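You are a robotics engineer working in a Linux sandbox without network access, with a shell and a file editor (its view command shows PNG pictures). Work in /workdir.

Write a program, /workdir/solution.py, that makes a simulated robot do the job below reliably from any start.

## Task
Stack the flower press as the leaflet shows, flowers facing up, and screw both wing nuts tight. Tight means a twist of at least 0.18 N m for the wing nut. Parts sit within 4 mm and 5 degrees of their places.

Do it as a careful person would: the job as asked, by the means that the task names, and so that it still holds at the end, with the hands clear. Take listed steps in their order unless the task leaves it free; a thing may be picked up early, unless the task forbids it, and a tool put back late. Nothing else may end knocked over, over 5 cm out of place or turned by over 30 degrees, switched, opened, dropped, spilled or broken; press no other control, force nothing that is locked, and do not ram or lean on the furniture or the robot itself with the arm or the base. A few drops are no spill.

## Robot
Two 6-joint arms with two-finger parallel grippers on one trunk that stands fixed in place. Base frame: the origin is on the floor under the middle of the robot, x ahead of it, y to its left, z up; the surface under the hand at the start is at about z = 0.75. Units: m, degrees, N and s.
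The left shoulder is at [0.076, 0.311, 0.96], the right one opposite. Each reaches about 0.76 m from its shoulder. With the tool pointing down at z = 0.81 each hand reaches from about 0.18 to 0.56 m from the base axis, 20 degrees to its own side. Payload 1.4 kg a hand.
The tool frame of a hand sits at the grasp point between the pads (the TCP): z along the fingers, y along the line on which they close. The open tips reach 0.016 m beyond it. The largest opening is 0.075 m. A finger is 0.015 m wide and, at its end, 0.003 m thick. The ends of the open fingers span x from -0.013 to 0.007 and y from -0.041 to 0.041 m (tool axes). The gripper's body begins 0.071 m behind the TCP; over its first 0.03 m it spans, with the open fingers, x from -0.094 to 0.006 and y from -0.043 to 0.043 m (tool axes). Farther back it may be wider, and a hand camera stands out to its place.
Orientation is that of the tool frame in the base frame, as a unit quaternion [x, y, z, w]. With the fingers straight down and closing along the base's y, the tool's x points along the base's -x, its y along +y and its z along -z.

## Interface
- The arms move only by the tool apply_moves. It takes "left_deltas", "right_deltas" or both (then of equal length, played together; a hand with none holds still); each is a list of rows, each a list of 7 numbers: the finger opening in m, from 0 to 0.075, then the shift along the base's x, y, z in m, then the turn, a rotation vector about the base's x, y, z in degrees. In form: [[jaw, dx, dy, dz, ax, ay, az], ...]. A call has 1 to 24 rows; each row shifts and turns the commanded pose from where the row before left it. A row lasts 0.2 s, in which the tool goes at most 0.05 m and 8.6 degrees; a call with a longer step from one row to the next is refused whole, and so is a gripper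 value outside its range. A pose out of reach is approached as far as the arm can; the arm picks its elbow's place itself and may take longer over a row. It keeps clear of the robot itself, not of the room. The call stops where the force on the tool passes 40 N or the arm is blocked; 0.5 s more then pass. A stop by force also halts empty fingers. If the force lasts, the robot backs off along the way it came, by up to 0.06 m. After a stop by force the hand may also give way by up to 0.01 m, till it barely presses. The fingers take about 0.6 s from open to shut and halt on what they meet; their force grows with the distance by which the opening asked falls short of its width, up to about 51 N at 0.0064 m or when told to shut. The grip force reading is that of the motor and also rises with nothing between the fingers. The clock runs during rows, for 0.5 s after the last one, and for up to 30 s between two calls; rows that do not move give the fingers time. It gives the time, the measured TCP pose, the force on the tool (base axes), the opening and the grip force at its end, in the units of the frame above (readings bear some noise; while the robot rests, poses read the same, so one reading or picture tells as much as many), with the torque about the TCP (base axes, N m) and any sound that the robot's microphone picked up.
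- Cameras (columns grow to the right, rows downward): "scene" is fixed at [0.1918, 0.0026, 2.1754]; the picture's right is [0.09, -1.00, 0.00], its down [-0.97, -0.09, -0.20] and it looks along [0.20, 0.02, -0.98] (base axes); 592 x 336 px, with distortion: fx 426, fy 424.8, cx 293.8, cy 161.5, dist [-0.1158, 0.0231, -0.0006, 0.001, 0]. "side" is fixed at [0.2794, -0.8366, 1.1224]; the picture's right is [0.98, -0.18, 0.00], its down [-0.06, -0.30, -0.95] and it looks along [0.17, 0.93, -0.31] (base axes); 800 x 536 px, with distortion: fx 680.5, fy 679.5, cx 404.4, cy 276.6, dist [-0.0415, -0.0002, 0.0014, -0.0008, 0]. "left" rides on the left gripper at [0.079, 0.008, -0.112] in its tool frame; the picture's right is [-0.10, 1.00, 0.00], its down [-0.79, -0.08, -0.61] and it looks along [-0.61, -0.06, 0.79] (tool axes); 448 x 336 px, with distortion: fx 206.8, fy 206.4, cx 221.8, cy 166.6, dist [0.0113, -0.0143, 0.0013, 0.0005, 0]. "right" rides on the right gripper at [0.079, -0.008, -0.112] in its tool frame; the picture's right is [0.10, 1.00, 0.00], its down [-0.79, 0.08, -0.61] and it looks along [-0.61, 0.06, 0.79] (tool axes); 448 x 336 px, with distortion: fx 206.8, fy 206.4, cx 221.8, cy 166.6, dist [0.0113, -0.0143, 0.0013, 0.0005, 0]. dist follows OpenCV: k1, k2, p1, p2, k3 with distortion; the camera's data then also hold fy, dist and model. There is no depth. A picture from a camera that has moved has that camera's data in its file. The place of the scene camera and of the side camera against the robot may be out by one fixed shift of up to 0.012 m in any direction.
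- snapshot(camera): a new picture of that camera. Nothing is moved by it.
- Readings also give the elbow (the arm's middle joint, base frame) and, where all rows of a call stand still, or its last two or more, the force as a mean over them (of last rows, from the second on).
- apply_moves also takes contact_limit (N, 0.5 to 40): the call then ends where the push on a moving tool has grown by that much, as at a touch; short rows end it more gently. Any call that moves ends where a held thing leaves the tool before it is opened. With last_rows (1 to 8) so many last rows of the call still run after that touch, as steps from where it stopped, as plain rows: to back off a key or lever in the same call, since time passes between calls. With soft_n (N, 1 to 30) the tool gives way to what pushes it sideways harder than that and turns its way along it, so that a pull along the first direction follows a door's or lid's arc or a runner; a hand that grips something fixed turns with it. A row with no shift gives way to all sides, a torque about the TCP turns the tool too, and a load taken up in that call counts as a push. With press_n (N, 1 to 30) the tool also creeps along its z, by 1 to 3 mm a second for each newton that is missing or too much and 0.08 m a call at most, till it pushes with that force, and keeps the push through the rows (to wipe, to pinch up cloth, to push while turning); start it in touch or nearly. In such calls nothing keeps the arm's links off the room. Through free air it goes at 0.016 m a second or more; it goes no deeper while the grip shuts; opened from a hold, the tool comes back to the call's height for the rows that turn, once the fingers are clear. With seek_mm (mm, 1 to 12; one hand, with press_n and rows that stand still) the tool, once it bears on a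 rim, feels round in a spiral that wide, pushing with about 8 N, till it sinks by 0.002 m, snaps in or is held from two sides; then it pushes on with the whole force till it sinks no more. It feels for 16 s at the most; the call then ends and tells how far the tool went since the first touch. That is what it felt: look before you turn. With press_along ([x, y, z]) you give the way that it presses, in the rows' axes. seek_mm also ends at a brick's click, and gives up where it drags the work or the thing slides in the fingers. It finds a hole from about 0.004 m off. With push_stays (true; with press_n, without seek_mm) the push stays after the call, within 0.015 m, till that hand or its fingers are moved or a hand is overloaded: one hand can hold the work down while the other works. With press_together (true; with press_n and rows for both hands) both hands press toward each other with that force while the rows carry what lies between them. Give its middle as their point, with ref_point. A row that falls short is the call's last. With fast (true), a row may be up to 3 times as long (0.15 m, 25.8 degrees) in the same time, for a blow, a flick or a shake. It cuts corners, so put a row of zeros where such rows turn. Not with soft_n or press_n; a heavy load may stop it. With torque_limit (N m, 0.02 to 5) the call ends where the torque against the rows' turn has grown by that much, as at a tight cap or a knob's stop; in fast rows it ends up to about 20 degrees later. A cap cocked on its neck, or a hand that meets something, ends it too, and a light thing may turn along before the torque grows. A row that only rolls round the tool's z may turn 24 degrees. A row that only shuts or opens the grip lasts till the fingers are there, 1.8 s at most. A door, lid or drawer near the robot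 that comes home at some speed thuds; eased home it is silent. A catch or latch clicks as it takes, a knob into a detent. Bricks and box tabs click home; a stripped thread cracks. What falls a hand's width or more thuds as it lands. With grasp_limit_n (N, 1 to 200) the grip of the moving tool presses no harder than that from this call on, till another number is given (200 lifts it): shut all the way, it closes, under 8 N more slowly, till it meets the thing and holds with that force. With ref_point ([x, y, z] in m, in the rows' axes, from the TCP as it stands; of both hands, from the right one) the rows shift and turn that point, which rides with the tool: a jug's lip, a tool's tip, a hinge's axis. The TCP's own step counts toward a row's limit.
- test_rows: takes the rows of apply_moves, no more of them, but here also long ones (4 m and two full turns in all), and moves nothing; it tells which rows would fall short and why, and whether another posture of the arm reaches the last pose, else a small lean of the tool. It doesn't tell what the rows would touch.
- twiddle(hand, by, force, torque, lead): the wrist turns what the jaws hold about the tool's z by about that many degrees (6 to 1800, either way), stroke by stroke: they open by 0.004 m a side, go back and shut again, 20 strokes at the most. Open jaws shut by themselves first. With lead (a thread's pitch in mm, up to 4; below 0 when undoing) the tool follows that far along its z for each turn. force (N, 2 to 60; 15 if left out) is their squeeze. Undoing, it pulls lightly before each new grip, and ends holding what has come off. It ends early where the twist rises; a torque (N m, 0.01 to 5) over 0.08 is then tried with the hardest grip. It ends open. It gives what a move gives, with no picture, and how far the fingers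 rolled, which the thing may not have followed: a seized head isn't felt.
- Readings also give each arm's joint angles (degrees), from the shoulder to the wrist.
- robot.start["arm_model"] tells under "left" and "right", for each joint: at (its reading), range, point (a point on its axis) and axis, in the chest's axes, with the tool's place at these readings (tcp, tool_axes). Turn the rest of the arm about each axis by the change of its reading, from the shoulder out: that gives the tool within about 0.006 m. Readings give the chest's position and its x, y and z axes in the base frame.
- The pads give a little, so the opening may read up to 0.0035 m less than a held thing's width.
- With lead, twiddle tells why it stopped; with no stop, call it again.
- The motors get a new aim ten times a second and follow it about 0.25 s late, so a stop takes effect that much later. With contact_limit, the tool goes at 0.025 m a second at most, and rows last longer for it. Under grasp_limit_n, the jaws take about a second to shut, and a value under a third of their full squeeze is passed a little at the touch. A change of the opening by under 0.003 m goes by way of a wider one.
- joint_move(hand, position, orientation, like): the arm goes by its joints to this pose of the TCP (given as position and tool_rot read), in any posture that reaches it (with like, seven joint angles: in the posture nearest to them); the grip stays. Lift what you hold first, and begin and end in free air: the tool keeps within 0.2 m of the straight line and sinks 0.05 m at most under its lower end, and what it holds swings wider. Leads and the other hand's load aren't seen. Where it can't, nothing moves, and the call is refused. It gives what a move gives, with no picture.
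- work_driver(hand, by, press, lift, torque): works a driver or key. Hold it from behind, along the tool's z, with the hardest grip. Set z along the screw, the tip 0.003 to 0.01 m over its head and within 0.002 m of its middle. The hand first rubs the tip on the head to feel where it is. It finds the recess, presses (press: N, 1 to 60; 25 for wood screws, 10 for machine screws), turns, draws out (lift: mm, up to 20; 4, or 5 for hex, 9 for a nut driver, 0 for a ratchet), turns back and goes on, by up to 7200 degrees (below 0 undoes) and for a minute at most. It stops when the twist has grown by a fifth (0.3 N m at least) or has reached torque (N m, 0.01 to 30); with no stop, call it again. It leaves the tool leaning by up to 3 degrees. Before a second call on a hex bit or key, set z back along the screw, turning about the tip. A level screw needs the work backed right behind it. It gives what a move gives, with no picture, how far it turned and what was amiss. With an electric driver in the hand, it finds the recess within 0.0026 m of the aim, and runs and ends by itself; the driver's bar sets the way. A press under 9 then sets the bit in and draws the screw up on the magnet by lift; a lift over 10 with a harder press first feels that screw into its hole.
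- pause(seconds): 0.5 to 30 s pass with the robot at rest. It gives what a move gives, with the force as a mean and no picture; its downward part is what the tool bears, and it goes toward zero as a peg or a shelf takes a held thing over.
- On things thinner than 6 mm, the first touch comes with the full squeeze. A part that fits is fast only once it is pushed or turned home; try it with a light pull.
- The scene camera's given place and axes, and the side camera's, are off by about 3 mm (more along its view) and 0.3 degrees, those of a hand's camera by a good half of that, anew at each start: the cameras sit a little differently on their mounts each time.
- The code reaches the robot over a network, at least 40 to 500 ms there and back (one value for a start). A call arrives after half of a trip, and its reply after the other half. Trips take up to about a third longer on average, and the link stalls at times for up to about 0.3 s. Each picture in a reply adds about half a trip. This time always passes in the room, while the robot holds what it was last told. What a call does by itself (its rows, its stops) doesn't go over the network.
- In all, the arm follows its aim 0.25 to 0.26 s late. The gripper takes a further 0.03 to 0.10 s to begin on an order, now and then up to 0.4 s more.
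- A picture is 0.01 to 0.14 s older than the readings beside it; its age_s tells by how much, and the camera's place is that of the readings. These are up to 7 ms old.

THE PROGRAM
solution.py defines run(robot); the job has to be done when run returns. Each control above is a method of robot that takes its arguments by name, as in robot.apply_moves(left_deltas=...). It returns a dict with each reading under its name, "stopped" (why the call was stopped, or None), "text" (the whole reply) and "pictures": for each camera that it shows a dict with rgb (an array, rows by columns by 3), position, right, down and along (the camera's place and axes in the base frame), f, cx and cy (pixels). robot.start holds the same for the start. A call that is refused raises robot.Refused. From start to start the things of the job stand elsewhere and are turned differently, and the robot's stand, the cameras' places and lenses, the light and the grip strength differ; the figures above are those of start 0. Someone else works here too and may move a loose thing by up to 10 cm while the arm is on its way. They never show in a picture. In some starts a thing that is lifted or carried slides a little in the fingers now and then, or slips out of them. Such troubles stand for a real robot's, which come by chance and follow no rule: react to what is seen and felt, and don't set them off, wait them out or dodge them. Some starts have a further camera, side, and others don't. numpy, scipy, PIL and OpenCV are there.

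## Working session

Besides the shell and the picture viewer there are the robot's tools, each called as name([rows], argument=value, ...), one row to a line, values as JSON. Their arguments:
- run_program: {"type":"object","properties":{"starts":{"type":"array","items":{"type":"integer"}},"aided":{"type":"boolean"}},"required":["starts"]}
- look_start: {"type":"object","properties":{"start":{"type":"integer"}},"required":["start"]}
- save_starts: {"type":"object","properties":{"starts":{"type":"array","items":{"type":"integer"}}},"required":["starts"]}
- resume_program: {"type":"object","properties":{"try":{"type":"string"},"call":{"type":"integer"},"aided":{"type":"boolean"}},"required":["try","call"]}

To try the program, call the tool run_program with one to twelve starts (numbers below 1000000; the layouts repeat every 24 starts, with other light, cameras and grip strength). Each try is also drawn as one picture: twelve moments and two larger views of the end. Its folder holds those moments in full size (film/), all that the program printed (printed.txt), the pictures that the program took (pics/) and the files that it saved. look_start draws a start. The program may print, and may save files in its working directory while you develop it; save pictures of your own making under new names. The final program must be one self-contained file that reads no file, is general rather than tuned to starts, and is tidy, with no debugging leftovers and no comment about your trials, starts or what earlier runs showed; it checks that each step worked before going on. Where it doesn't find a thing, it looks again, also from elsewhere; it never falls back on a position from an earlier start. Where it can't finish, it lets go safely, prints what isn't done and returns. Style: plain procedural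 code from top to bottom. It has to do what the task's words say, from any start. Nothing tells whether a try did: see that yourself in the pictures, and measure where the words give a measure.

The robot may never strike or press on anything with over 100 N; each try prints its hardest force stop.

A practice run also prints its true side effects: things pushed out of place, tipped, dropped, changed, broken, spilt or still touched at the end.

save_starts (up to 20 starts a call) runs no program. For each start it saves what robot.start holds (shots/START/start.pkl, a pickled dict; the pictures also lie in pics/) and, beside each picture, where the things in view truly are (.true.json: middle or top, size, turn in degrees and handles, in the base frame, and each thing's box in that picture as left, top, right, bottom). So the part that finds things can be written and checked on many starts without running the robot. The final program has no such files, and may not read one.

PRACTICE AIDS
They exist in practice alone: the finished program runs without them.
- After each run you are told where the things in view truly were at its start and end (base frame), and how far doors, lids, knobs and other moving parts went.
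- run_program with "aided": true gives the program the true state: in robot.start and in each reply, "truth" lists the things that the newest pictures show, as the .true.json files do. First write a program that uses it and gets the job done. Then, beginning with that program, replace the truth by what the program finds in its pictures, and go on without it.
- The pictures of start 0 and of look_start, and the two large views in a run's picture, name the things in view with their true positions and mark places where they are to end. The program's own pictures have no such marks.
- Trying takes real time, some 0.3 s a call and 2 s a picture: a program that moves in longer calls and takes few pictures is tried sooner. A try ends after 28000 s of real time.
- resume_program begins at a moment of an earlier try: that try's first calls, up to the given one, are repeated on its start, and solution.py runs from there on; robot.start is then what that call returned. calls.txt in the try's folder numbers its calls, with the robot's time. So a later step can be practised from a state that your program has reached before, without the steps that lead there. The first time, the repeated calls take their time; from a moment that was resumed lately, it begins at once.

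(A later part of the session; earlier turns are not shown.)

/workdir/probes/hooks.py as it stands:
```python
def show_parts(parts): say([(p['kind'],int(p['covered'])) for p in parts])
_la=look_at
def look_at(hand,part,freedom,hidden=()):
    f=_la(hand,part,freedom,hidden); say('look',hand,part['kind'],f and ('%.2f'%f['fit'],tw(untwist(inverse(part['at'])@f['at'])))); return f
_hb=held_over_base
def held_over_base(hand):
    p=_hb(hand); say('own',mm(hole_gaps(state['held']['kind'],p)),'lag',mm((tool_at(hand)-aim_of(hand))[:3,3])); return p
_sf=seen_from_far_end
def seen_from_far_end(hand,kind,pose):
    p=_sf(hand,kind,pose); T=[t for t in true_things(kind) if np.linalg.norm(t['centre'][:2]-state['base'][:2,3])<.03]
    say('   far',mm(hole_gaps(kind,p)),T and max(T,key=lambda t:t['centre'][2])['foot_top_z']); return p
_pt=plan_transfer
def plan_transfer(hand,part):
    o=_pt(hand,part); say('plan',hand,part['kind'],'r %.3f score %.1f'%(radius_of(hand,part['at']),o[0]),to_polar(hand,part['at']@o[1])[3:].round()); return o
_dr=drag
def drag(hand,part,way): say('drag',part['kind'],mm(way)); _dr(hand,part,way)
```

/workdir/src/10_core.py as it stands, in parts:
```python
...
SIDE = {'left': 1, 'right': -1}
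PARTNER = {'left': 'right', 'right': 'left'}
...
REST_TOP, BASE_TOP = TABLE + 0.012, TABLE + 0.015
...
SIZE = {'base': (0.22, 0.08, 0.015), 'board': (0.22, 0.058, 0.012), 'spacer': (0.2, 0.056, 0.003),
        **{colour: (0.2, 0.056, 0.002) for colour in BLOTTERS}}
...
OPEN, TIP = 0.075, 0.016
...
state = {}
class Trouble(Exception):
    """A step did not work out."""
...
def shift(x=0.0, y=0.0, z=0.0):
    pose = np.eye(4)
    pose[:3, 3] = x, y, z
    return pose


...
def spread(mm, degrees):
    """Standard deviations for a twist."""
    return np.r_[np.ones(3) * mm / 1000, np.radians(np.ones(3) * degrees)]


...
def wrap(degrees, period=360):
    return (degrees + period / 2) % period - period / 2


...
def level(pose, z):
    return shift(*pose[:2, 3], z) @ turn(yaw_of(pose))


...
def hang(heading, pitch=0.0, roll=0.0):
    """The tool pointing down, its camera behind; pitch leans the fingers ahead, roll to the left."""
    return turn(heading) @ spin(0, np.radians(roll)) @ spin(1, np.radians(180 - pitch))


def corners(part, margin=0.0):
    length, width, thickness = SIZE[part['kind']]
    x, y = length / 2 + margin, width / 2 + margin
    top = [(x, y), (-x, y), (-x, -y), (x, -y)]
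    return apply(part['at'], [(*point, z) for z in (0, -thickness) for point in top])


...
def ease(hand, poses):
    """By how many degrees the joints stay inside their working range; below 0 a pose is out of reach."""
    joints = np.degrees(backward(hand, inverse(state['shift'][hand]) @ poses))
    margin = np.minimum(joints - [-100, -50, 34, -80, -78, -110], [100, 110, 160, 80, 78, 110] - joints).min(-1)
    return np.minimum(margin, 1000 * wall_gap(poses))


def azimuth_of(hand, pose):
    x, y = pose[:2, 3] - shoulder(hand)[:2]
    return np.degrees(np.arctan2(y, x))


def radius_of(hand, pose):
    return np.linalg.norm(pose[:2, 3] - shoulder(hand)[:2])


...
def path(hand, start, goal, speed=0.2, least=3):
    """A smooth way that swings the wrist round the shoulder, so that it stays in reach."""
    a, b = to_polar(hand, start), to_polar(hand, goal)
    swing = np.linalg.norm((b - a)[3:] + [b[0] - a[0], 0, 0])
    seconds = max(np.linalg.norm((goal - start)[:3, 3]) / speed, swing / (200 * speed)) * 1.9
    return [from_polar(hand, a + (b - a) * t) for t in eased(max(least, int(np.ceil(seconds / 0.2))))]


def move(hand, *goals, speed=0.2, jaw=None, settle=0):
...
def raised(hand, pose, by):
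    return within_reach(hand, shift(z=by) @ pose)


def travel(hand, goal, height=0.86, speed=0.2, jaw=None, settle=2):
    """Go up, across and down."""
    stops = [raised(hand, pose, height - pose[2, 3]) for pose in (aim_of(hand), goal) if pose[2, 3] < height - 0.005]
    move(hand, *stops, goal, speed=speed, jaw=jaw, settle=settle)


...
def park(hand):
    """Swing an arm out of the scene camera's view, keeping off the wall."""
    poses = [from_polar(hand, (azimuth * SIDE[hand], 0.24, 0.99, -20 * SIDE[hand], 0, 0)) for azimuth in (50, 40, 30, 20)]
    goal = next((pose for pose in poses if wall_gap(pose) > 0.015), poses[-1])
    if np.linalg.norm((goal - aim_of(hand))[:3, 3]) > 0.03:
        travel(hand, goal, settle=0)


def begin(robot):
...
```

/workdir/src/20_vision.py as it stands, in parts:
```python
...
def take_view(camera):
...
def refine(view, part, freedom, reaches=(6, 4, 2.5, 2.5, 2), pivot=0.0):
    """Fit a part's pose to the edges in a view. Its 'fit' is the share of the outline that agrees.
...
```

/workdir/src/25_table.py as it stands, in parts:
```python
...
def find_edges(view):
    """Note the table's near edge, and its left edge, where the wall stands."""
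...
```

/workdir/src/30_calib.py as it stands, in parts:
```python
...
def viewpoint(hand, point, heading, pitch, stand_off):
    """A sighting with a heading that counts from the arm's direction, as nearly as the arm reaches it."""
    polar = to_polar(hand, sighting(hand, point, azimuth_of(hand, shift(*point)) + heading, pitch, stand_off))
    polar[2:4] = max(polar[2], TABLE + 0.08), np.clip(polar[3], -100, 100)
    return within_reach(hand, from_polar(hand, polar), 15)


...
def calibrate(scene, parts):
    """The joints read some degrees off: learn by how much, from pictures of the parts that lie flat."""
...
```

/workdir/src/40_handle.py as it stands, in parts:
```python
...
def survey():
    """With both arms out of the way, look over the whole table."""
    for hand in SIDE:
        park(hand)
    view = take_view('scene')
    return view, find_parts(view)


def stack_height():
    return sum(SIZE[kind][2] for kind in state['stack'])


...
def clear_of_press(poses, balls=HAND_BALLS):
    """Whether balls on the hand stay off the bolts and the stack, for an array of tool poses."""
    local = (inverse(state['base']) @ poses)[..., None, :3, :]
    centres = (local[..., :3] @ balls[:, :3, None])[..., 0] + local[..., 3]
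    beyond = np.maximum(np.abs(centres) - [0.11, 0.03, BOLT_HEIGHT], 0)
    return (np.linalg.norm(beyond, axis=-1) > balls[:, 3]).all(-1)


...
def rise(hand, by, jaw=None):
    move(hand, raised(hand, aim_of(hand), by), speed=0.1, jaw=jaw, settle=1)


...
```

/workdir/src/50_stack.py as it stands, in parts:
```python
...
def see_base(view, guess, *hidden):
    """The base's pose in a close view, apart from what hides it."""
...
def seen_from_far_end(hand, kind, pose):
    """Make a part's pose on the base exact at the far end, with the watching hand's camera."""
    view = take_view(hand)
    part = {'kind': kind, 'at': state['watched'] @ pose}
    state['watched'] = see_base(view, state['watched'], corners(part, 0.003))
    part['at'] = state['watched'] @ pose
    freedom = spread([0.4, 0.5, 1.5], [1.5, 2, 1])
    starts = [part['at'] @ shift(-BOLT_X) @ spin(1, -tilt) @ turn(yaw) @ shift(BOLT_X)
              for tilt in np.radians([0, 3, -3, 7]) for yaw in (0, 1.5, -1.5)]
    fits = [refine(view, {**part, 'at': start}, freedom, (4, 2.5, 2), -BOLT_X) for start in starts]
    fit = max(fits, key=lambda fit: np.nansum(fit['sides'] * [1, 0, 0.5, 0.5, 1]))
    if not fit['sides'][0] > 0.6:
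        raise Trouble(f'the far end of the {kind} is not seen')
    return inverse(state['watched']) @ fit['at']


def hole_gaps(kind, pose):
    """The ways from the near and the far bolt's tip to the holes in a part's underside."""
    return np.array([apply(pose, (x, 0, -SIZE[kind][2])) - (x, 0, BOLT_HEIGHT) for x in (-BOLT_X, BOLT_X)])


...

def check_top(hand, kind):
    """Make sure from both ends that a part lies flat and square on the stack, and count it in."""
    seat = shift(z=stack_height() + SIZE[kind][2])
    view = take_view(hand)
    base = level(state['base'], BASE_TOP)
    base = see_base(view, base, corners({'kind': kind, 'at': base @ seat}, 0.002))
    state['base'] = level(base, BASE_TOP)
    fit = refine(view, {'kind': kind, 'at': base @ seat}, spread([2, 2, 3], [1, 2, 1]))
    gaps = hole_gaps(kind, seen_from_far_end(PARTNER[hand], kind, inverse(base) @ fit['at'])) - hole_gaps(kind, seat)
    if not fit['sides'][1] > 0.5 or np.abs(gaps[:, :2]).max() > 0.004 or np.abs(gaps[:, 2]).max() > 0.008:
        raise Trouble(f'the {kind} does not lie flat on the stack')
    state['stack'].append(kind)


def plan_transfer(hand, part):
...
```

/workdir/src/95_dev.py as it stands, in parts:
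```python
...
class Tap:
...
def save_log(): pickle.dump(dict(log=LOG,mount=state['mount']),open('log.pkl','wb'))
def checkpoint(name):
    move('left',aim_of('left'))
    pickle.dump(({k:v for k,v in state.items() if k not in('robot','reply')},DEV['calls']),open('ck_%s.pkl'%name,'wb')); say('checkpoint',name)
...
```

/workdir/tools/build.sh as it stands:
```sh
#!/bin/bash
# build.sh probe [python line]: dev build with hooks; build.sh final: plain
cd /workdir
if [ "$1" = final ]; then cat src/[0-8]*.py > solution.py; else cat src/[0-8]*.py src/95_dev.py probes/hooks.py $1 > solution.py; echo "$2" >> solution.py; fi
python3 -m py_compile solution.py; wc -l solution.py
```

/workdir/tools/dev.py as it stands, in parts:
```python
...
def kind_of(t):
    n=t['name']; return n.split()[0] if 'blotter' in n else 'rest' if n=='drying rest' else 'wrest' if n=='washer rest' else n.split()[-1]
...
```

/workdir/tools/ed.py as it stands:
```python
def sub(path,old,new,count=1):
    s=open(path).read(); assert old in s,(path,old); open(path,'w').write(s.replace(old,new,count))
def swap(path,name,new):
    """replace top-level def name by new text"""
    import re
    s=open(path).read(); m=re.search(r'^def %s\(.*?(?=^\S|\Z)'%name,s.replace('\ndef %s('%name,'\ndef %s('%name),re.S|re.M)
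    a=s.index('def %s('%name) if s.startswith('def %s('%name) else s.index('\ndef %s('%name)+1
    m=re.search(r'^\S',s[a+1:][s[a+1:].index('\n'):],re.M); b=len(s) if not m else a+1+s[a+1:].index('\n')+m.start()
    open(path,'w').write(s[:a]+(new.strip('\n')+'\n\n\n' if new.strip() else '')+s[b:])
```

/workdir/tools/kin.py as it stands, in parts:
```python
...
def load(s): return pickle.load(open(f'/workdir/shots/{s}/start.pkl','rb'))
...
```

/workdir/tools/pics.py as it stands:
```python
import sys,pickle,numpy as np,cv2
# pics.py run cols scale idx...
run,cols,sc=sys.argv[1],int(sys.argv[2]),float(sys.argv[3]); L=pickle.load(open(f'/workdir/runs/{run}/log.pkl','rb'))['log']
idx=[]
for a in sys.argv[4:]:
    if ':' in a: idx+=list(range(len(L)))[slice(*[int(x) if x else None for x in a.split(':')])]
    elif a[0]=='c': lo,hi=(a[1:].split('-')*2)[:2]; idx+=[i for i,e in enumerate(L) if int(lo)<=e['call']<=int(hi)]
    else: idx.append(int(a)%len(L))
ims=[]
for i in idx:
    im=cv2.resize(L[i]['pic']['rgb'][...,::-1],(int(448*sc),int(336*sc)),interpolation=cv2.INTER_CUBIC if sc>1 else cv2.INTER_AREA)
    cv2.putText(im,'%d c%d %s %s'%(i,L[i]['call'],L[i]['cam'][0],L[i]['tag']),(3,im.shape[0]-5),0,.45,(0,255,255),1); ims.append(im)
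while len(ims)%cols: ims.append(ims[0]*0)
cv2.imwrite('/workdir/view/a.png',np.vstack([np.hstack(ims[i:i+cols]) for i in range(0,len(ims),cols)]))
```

resume_program(try="013_start2", call=91, aided=true)

```text
start 2: the program crashed; ended at 1017 s after 355 calls; force stops 0; side effects: none; picture: runs/020_start2/film.png
truly, at the start (base frame, m): press base middle [0.54, 0.025, 0.778], turned -106.0 degrees; corrugated spacer middle [0.404, 0.355, 0.763], turned -110.0 degrees; pink flower blotter middle [0.504, -0.271, 0.763], turned -87.0 degrees; corrugated spacer middle [0.486, 0.325, 0.763], turned -110.0 degrees; yellow flower blotter middle [0.678, -0.263, 0.763], turned -87.0 degrees; corrugated spacer middle [0.567, 0.295, 0.763], turned -110.0 degrees; blue flower blotter middle [0.417, -0.275, 0.763], turned -87.0 degrees; corrugated spacer middle [0.649, 0.265, 0.763], turned -110.0 degrees; press board middle [0.541, -0.233, 0.77], turned -133.0 degrees; washer middle [0.399, 0.064, 0.764], turned -104.0 degrees; washer middle [0.386, 0.014, 0.764], turned -104.0 degrees; wing nut middle [0.361, -0.105, 0.758], turned -82.0 degrees; wing nut middle [0.647, 0.122, 0.758], turned -128.0 degrees; washer rest middle [0.393, 0.039, 0.756], turned -104.0 degrees; drying rest middle [0.526, 0.31, 0.756], turned -110.0 degrees; drying rest middle [0.548, -0.269, 0.756], turned -87.0 degrees
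truly, at the end (base frame, m): press base middle [0.467, 0.017, 0.778], turned -96.0 degrees; corrugated spacer middle [0.467, 0.016, 0.766], turned 84.0 degrees; pink flower blotter middle [0.466, 0.017, 0.769], turned -97.0 degrees; yellow flower blotter middle [0.467, 0.017, 0.774], turned -96.0 degrees; blue flower blotter middle [0.468, 0.017, 0.778], turned -96.0 degrees; corrugated spacer middle [0.466, 0.016, 0.781], turned 84.0 degrees; press board middle [0.467, 0.017, 0.788], turned -96.0 degrees; washer middle [0.399, 0.064, 0.764], turned -104.0 degrees; washer middle [0.386, 0.014, 0.764], turned -104.0 degrees; wing nut middle [0.361, -0.105, 0.758], turned -82.0 degrees; wing nut middle [0.647, 0.122, 0.758], turned -128.0 degrees; washer rest middle [0.393, 0.039, 0.756], turned -104.0 degrees; drying rest middle [0.526, 0.31, 0.756], turned -110.0 degrees; drying rest middle [0.548, -0.269, 0.756], turned -87.0 degrees; flower press leaflet middle [0.851, -0.042, 0.883], turned -86.0 degrees
87 903s]    far [[4.9, 0.2, 26.1], [4.8, -1.5, 31.2]] [0.827, 0.841]
[389 907s] own [[-0.2, -1.1, 11.3], [-0.8, -2.2, 26.0]] lag [-1.9, 0.5, -1.3]
[391 911s] own [[-3.9, 2.6, 9.8], [-4.5, 1.5, 24.9]] lag [0.2, 2.3, 2.4]
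[393 916s] own [[-0.8, 1.1, -6.1], [-1.5, 0.2, 9.7]] lag [1.0, 2.9, 3.2]
[394 916s] own [[-0.7, 1.0, -6.2], [-1.4, 0.2, 9.2]] lag [1.0, 2.9, 3.2]
[395 916s]    far [[-0.8, 1.0, -5.7], [-1.1, 1.7, 4.0]] [0.795, 0.815]
[397 921s] own [[-0.0, -0.5, -18.4], [-0.7, -2.0, -2.8]] lag [0.7, 2.6, 4.3]
[398 921s]    far [[-0.1, -0.6, -17.9], [-0.4, -0.1, -7.5]] [0.783, 0.803]
[403 928s]    far [[1.4, -1.0, -24.5], [1.4, 1.6, -24.0]] [0.78, 0.783]
[404 931s] checkpoint s7
[409 947s] plan right board r 0.440 score -1.2 [23. 10. -0.]
[411 953s] look right board ('1.00', [-0.9, -0.7, -3.6, -0.27, 0.4, 0.04])
[427 986s] own [[-4.4, 84.3, 27.5], [-4.6, 82.6, 35.6]] lag [-0.8, -3.5, -2.7]
[429 990s] own [[2.4, 2.0, 22.1], [2.1, 2.3, 32.2]] lag [-2.6, -2.8, -2.6]
[430 990s]    far [[2.5, 2.0, 22.4], [2.3, 2.8, 30.1]] [0.824, 0.848]
[432 994s] own [[-0.1, -0.5, 16.1], [-0.6, -0.0, 29.4]] lag [-2.3, -2.4, -0.0]
[434 998s] own [[-0.4, -0.2, 4.7], [-0.9, 0.3, 18.0]] lag [-2.0, -2.6, -1.2]
[436 1002s] own [[0.3, -0.1, -6.4], [-0.2, 0.3, 6.7]] lag [-1.8, -2.6, -0.7]
[437 1002s] own [[0.3, -0.1, -6.5], [-0.2, 0.3, 6.7]] lag [-1.8, -2.6, -0.7]
[438 1002s]    far [[0.3, -0.0, -6.3], [-0.1, 0.5, 4.3]] [0.795, 0.822]
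[440 1008s] own [[-0.4, 0.1, -19.4], [-0.9, 0.5, -6.2]] lag [-2.4, -2.5, -0.7]
[441 1008s]    far [[-0.5, 0.3, -19.2], [-0.8, 1.2, -8.5]] [0.783, 0.81]
[446 1015s]    far [[-4.9, 0.2, -14.3], [-5.6, -0.4, -29.6]] [0.782, 0.794]
Traceback (most recent call last):
  File "solution.py", line 1378, in run
    for kind in LEAFLET_ORDER[len(state['stack']):STOP]: stack_part(kind); checkpoint('s%d'%len(state['stack']))
                                                         ~~~~~~~~~~^^^^^^
  File "solution.py", line 1323, in stack_part
    lay_on_bolts(hand)
    ~~~~~~~~~~~~^^^^^^
  File "solution.py", line 1279, in lay_on_bolts
    check_top(hand, kind)
    ~~~~~~~~~^^^^^^^^^^^^
  File "solution.py", line 1292, in check_top
    raise Trouble(f'the {kind} does not lie flat on the stack')
<run_path>.Trouble: the board does not lie flat on the stack
```

```bash
cd /workdir && grep -v "own\|far" runs/020_start2/printed.txt | head -40 | cut -c1-120; grep -c own runs/020_start2/printed.txt; grep -B1 checkpoint runs/020_start2/printed.txt | grep far; python3 tools/pics.py 020_start2 2 1.7 c440-446
```

```text
[94 254s] plan left spacer r 0.350 score -0.1 [66.  0.  0.]
[96 260s] look left spacer ('1.00', [-1.4, -0.7, 0.4, 0.09, -0.32, -0.13])
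[131 328s] checkpoint s1
[136 344s] plan right pink r 0.446 score -0.8 [93. -0.  0.]
[139 354s] look right pink ('1.00', [-1.0, 0.5, -0.7, 0.48, 0.23, 0.2])
[172 414s] checkpoint s2
[176 429s] plan left spacer r 0.428 score -1.2 [75. 10.  0.]
[178 436s] look left spacer ('1.00', [-1.4, -0.3, 0.0, 0.27, -0.12, -0.08])
[212 502s] checkpoint s3
[216 517s] plan right yellow r 0.620 score -1001.2 [95. 10.  0.]
[216 517s] drag yellow [-179.8, -7.7]
[229 556s] plan right yellow r 0.452 score -2.6 [97. 10.  0.]
[232 567s] look right yellow ('1.00', [-0.5, 0.6, -1.0, 0.15, 0.13, 0.27])
[266 628s] checkpoint s4
[270 642s] plan left spacer r 0.509 score -1.2 [78. 10.  0.]
[273 651s] look left spacer ('1.00', [-1.6, -0.3, 0.1, 0.14, -0.11, -0.24])
[308 720s] checkpoint s5
[313 735s] plan right blue r 0.358 score -3.2 [94. -0. -4.]
[316 745s] look right blue ('1.00', [-2.2, 0.2, 0.0, -0.09, 0.39, 0.19])
[350 806s] checkpoint s6
[354 820s] plan left spacer r 0.592 score -1001.2 [79. 10.  0.]
[354 820s] drag spacer [-150.2, 55.2]
[366 855s] plan left spacer r 0.451 score -1.2 [80. 10.  0.]
[369 863s] look left spacer ('1.00', [-1.5, -0.4, -0.0, -0.02, -0.18, -0.12])
[404 931s] checkpoint s7
[409 947s] plan right board r 0.440 score -1.2 [23. 10. -0.]
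[411 953s] look right board ('1.00', [-0.9, -0.7, -3.6, -0.27, 0.4, 0.04])
Traceback (most recent call last):
  File "solution.py", line 1378, in run
    for kind in LEAFLET_ORDER[len(state['stack']):STOP]: stack_part(kind); checkpoint('s%d'%len(state['stack']))
                                                         ~~~~~~~~~~^^^^^^
  File "solution.py", line 1323, in stack_part
    lay_on_bolts(hand)
    ~~~~~~~~~~~~^^^^^^
  File "solution.py", line 1279, in lay_on_bolts
    check_top(hand, kind)
56
[130 325s]    far [[1.0, 1.3, -36.8], [1.0, 0.7, -37.3]] [0.765, 0.768]
[171 411s]    far [[-0.0, 0.7, -36.0], [-0.0, 0.1, -36.0]] [0.768, 0.77]
[211 499s]    far [[-0.3, 0.2, -31.3], [-0.4, 0.4, -36.9]] [0.77, 0.773]
[265 625s]    far [[-0.2, -0.5, -30.9], [-0.2, 0.5, -31.1]] [0.773, 0.775]
[307 716s]    far [[1.2, -0.5, -29.2], [1.2, -0.3, -28.8]] [0.775, 0.778]
[349 803s]    far [[0.2, -1.0, -25.8], [0.2, -0.9, -26.1]] [0.778, 0.78]
[403 928s]    far [[1.4, -1.0, -24.5], [1.4, 1.6, -24.0]] [0.78, 0.783]
```

View /workdir/view/a.png

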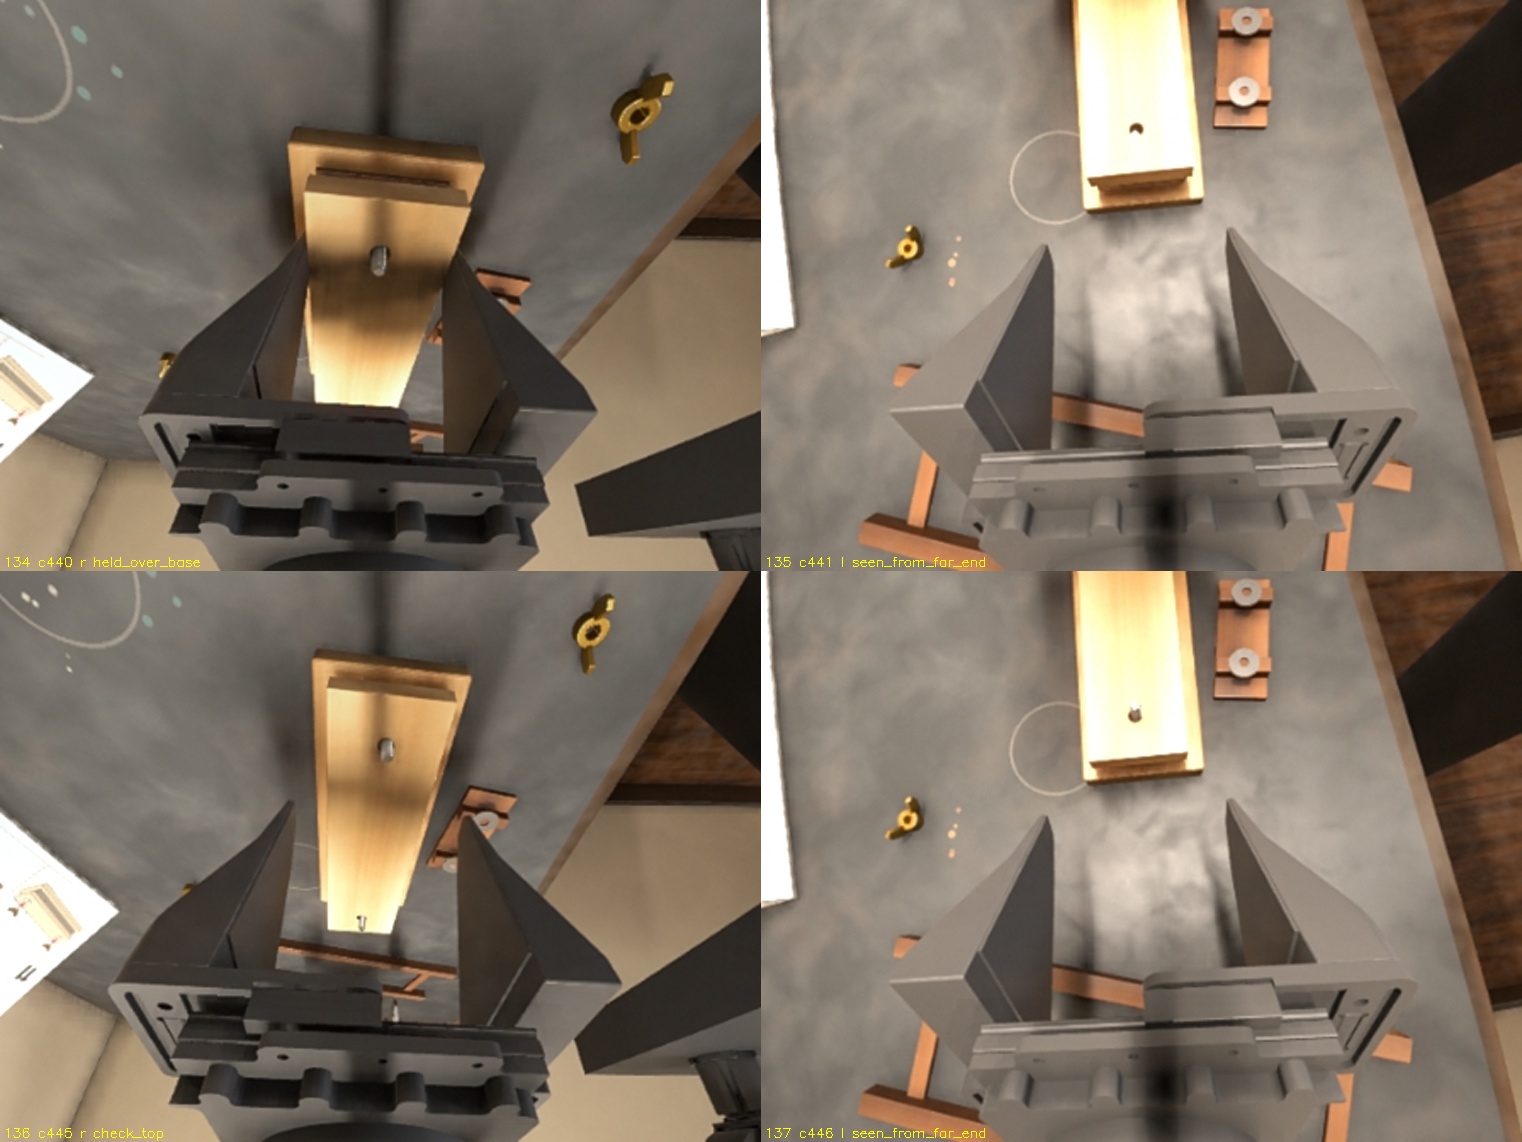

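```bash
cd /workdir && python3 - <<'EOF'
import sys; sys.path.insert(0,'tools')
from ed import *
swap('src/50_stack.py','check_top','''
def check_top(hand, kind):
    """Make sure from both ends that a part lies flat and square on the stack, and count it in."""
    seat = shift(z=stack_height() + SIZE[kind][2])
    view = take_view(hand)
    base = level(state['base'], BASE_TOP)
    base = see_base(view, base, corners({'kind': kind, 'at': base @ seat}, 0.002))
    state['base'] = level(base, BASE_TOP)
    near = refine(view, {'kind': kind, 'at': base @ seat}, spread([1.5, 1, 0.5], [0.2, 0.2, 0.4]), (3, 2, 2))
    far = hole_gaps(kind, seen_from_far_end(PARTNER[hand], kind, seat))[1] - hole_gaps(kind, seat)[1]
    if not near['sides'][1] > 0.4 or np.abs(far[:2]).max() > 0.004 or far[2] > 0.012:
        raise Trouble(f'the {kind} does not lie flat on the stack')
    state['stack'].append(kind)
''')
sub('src/50_stack.py','[0, 3, -3, 7]) for yaw','[0, 3, -3, 7, 11]) for yaw')
EOF
grep -n " 9[23][0-9]\.[0-9] s" runs/020_start2/calls.txt; tail -2 runs/020_start2/calls.txt; sed -n 88,96p runs/020_start2/calls.txt
```

```text
396:396 920.8 s apply_moves
397:397 921.2 s snapshot
398:398 922.0 s snapshot
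399:399 924.3 s apply_moves
400:400 925.7 s apply_moves
401:401 928.1 s apply_moves
402:402 928.5 s snapshot
403:403 929.3 s snapshot
404:404 931.3 s apply_moves
405:405 937.3 s apply_moves
445 1015.7 s snapshot
446 1016.5 s snapshot
88 246.4 s snapshot
89 252.4 s apply_moves
90 252.8 s snapshot
91 248.4 s apply_moves
92 251.0 s apply_moves
93 253.7 s apply_moves
94 254.2 s snapshot
95 260.1 s apply_moves
96 260.6 s snapshot
```

```bash
cd /workdir && python3 - <<'EOF'
import pickle,numpy as np,cv2,json,glob
tiles=[]
for s in range(40):
    for cam in('left','right'):
        T=json.load(open(f'shots/{s}/pics/000_{cam}.true.json'))
        T=T['things'] if isinstance(T,dict) and 'things' in T else T
        if s==0 and cam=='right': print(type(T), T if isinstance(T,dict) else T[-3:])
        im=cv2.imread(f'shots/{s}/pics/000_{cam}.png')
        for t in T:
            if 'nut' in t['name']:
                b=t['box']; x,y=int((b[0]+b[2])/2),int((b[1]+b[3])/2)
                p=cv2.copyMakeBorder(im,30,30,30,30,0)[y+10:y+50,x+10:x+50]
                if p.shape[:2]==(40,40):
                    p=cv2.resize(p,None,fx=4,fy=4,interpolation=cv2.INTER_CUBIC); cv2.putText(p,str(s),(2,14),0,.5,(0,255,255)); tiles.append(p)
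print(len(tiles))
tiles=tiles[:60]
while len(tiles)%10: tiles.append(tiles[0]*0)
cv2.imwrite('view/a.png',np.vstack([np.hstack(tiles[i:i+10]) for i in range(0,len(tiles),10)]))
EOF
```

```text
<class 'list'> [{'name': 'washer rest', 'centre': [0.379, 0.06, 0.756], 'size': [0.09, 0.036, 0.013], 'yaw': -101.0, 'tilt': 0, 'foot_top_z': [0.75, 0.763], 'box': [292, 102, 346, 133]}, {'name': 'drying rest', 'centre': [0.531, -0.24, 0.756], 'size': [0.114, 0.324, 0.012], 'yaw': -105.0, 'tilt': 0, 'foot_top_z': [0.75, 0.762], 'box': [137, 93, 208, 221]}, {'name': 'drying rest', 'centre': [0.524, 0.306, 0.756], 'size': [0.114, 0.324, 0.012], 'yaw': -104.0, 'tilt': 0, 'foot_top_z': [0.75, 0.762], 'box': [346, 115, 458, 232]}]Traceback (most recent call last):
  File "<stdin>", line 11, in <module>
KeyError: 'box'
```

View /workdir/view/a.png

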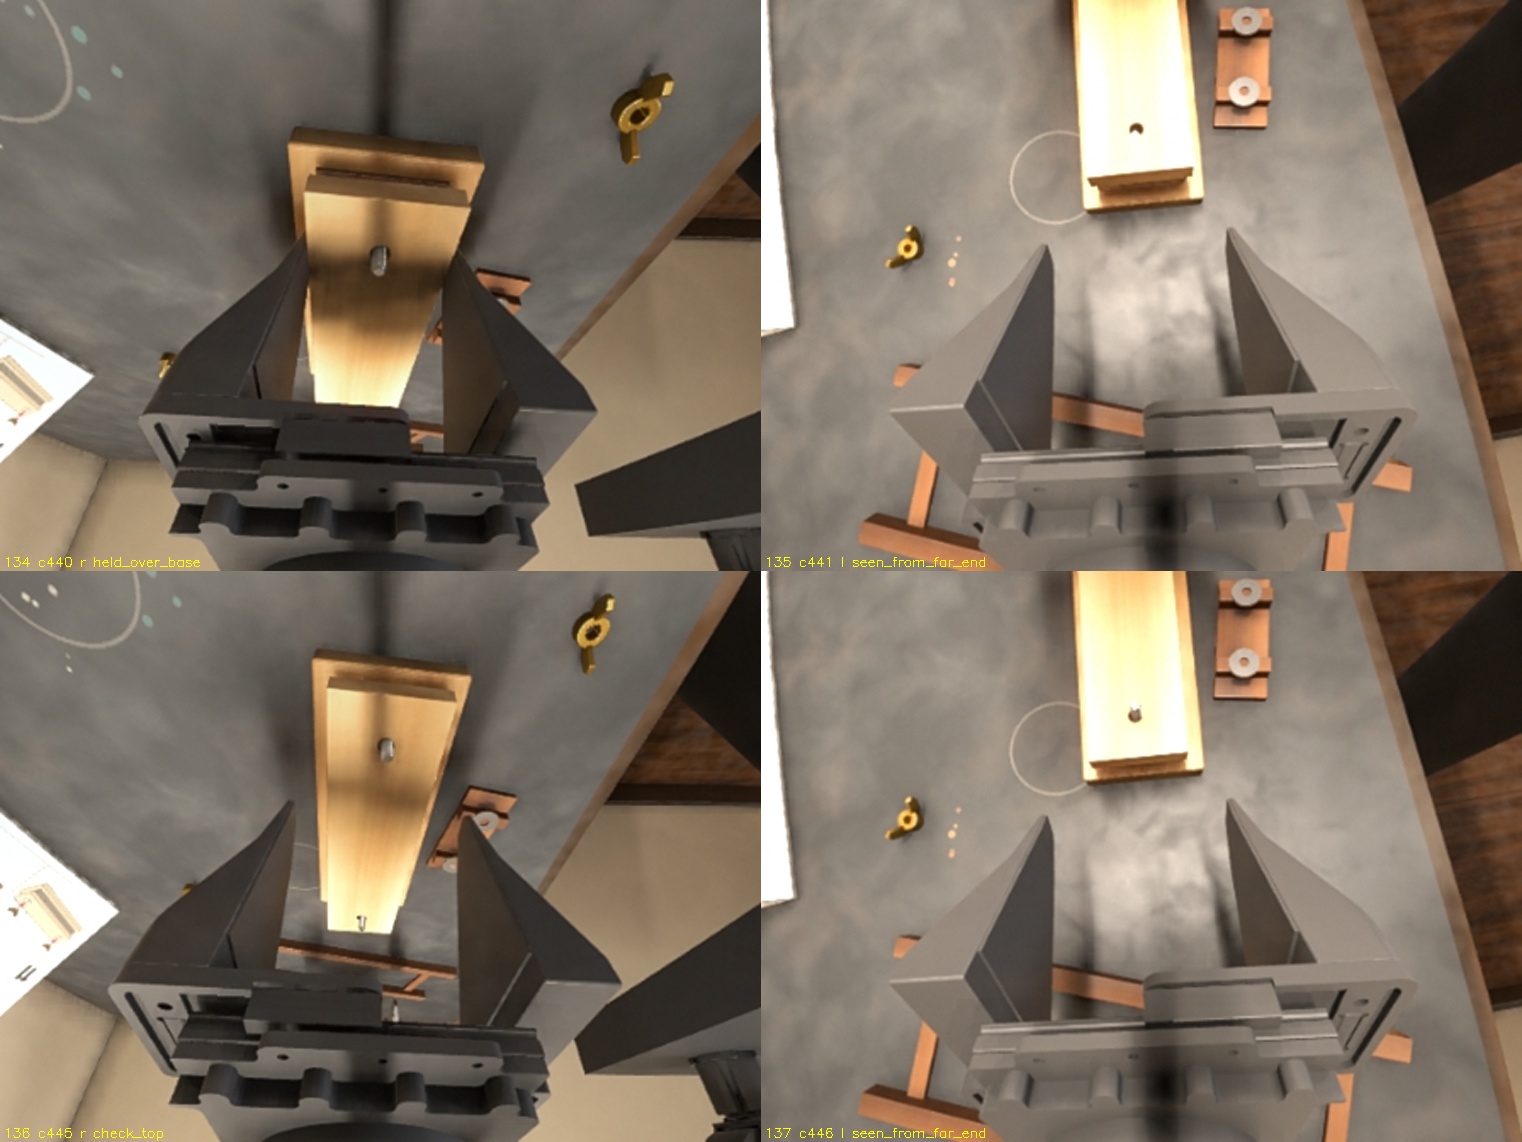

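```bash
cd /workdir && cat > probes/small.py <<'EOF'
def run(robot):
    begin(Tap(robot))
    try:
        scene,parts=survey(); find_edges(scene); scene,parts=survey()
        calibrate(scene,parts)
        scene,parts=survey(); state['base']=level(next(p for p in parts if p['kind']=='base')['at'],.765)
        print(len(parts),'parts')
        checkpoint('cal'); T=DEV['truth']
        for t in [t for t in robot.start['truth'] if kind_of(t)=='nut']+[t for t in robot.start['truth'] if kind_of(t)=='washer'][:1]:
            p=shift(*t['centre']); hand=min(SIDE,key=lambda h:radius_of(h,p)); park(PARTNER[hand])
            travel(hand,viewpoint(hand,p[:3,3],0,15,.26),height=.88); take_view(hand)
            travel(hand,viewpoint(hand,p[:3,3],50*SIDE[hand],10,.18),height=.88); take_view(hand)
            az=azimuth_of(hand,p); yaw=t['yaw']+(90 if kind_of(t)=='washer' else 0)
            g=p@hang(az+wrap(yaw-az,180))@shift(z=-.011)
            if ease(hand,g)>0 and clear_of_press(g):
                travel(hand,raised(hand,g,.04),height=.86,jaw=.04); take_view(hand)
                move(hand,shift(z=.004)@g,speed=.1,settle=1); take_view(hand); rise(hand,.08,OPEN)
    finally: save_log()
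EOF
tools/build.sh probes/small.py ""
```

```text
1393 solution.py
```

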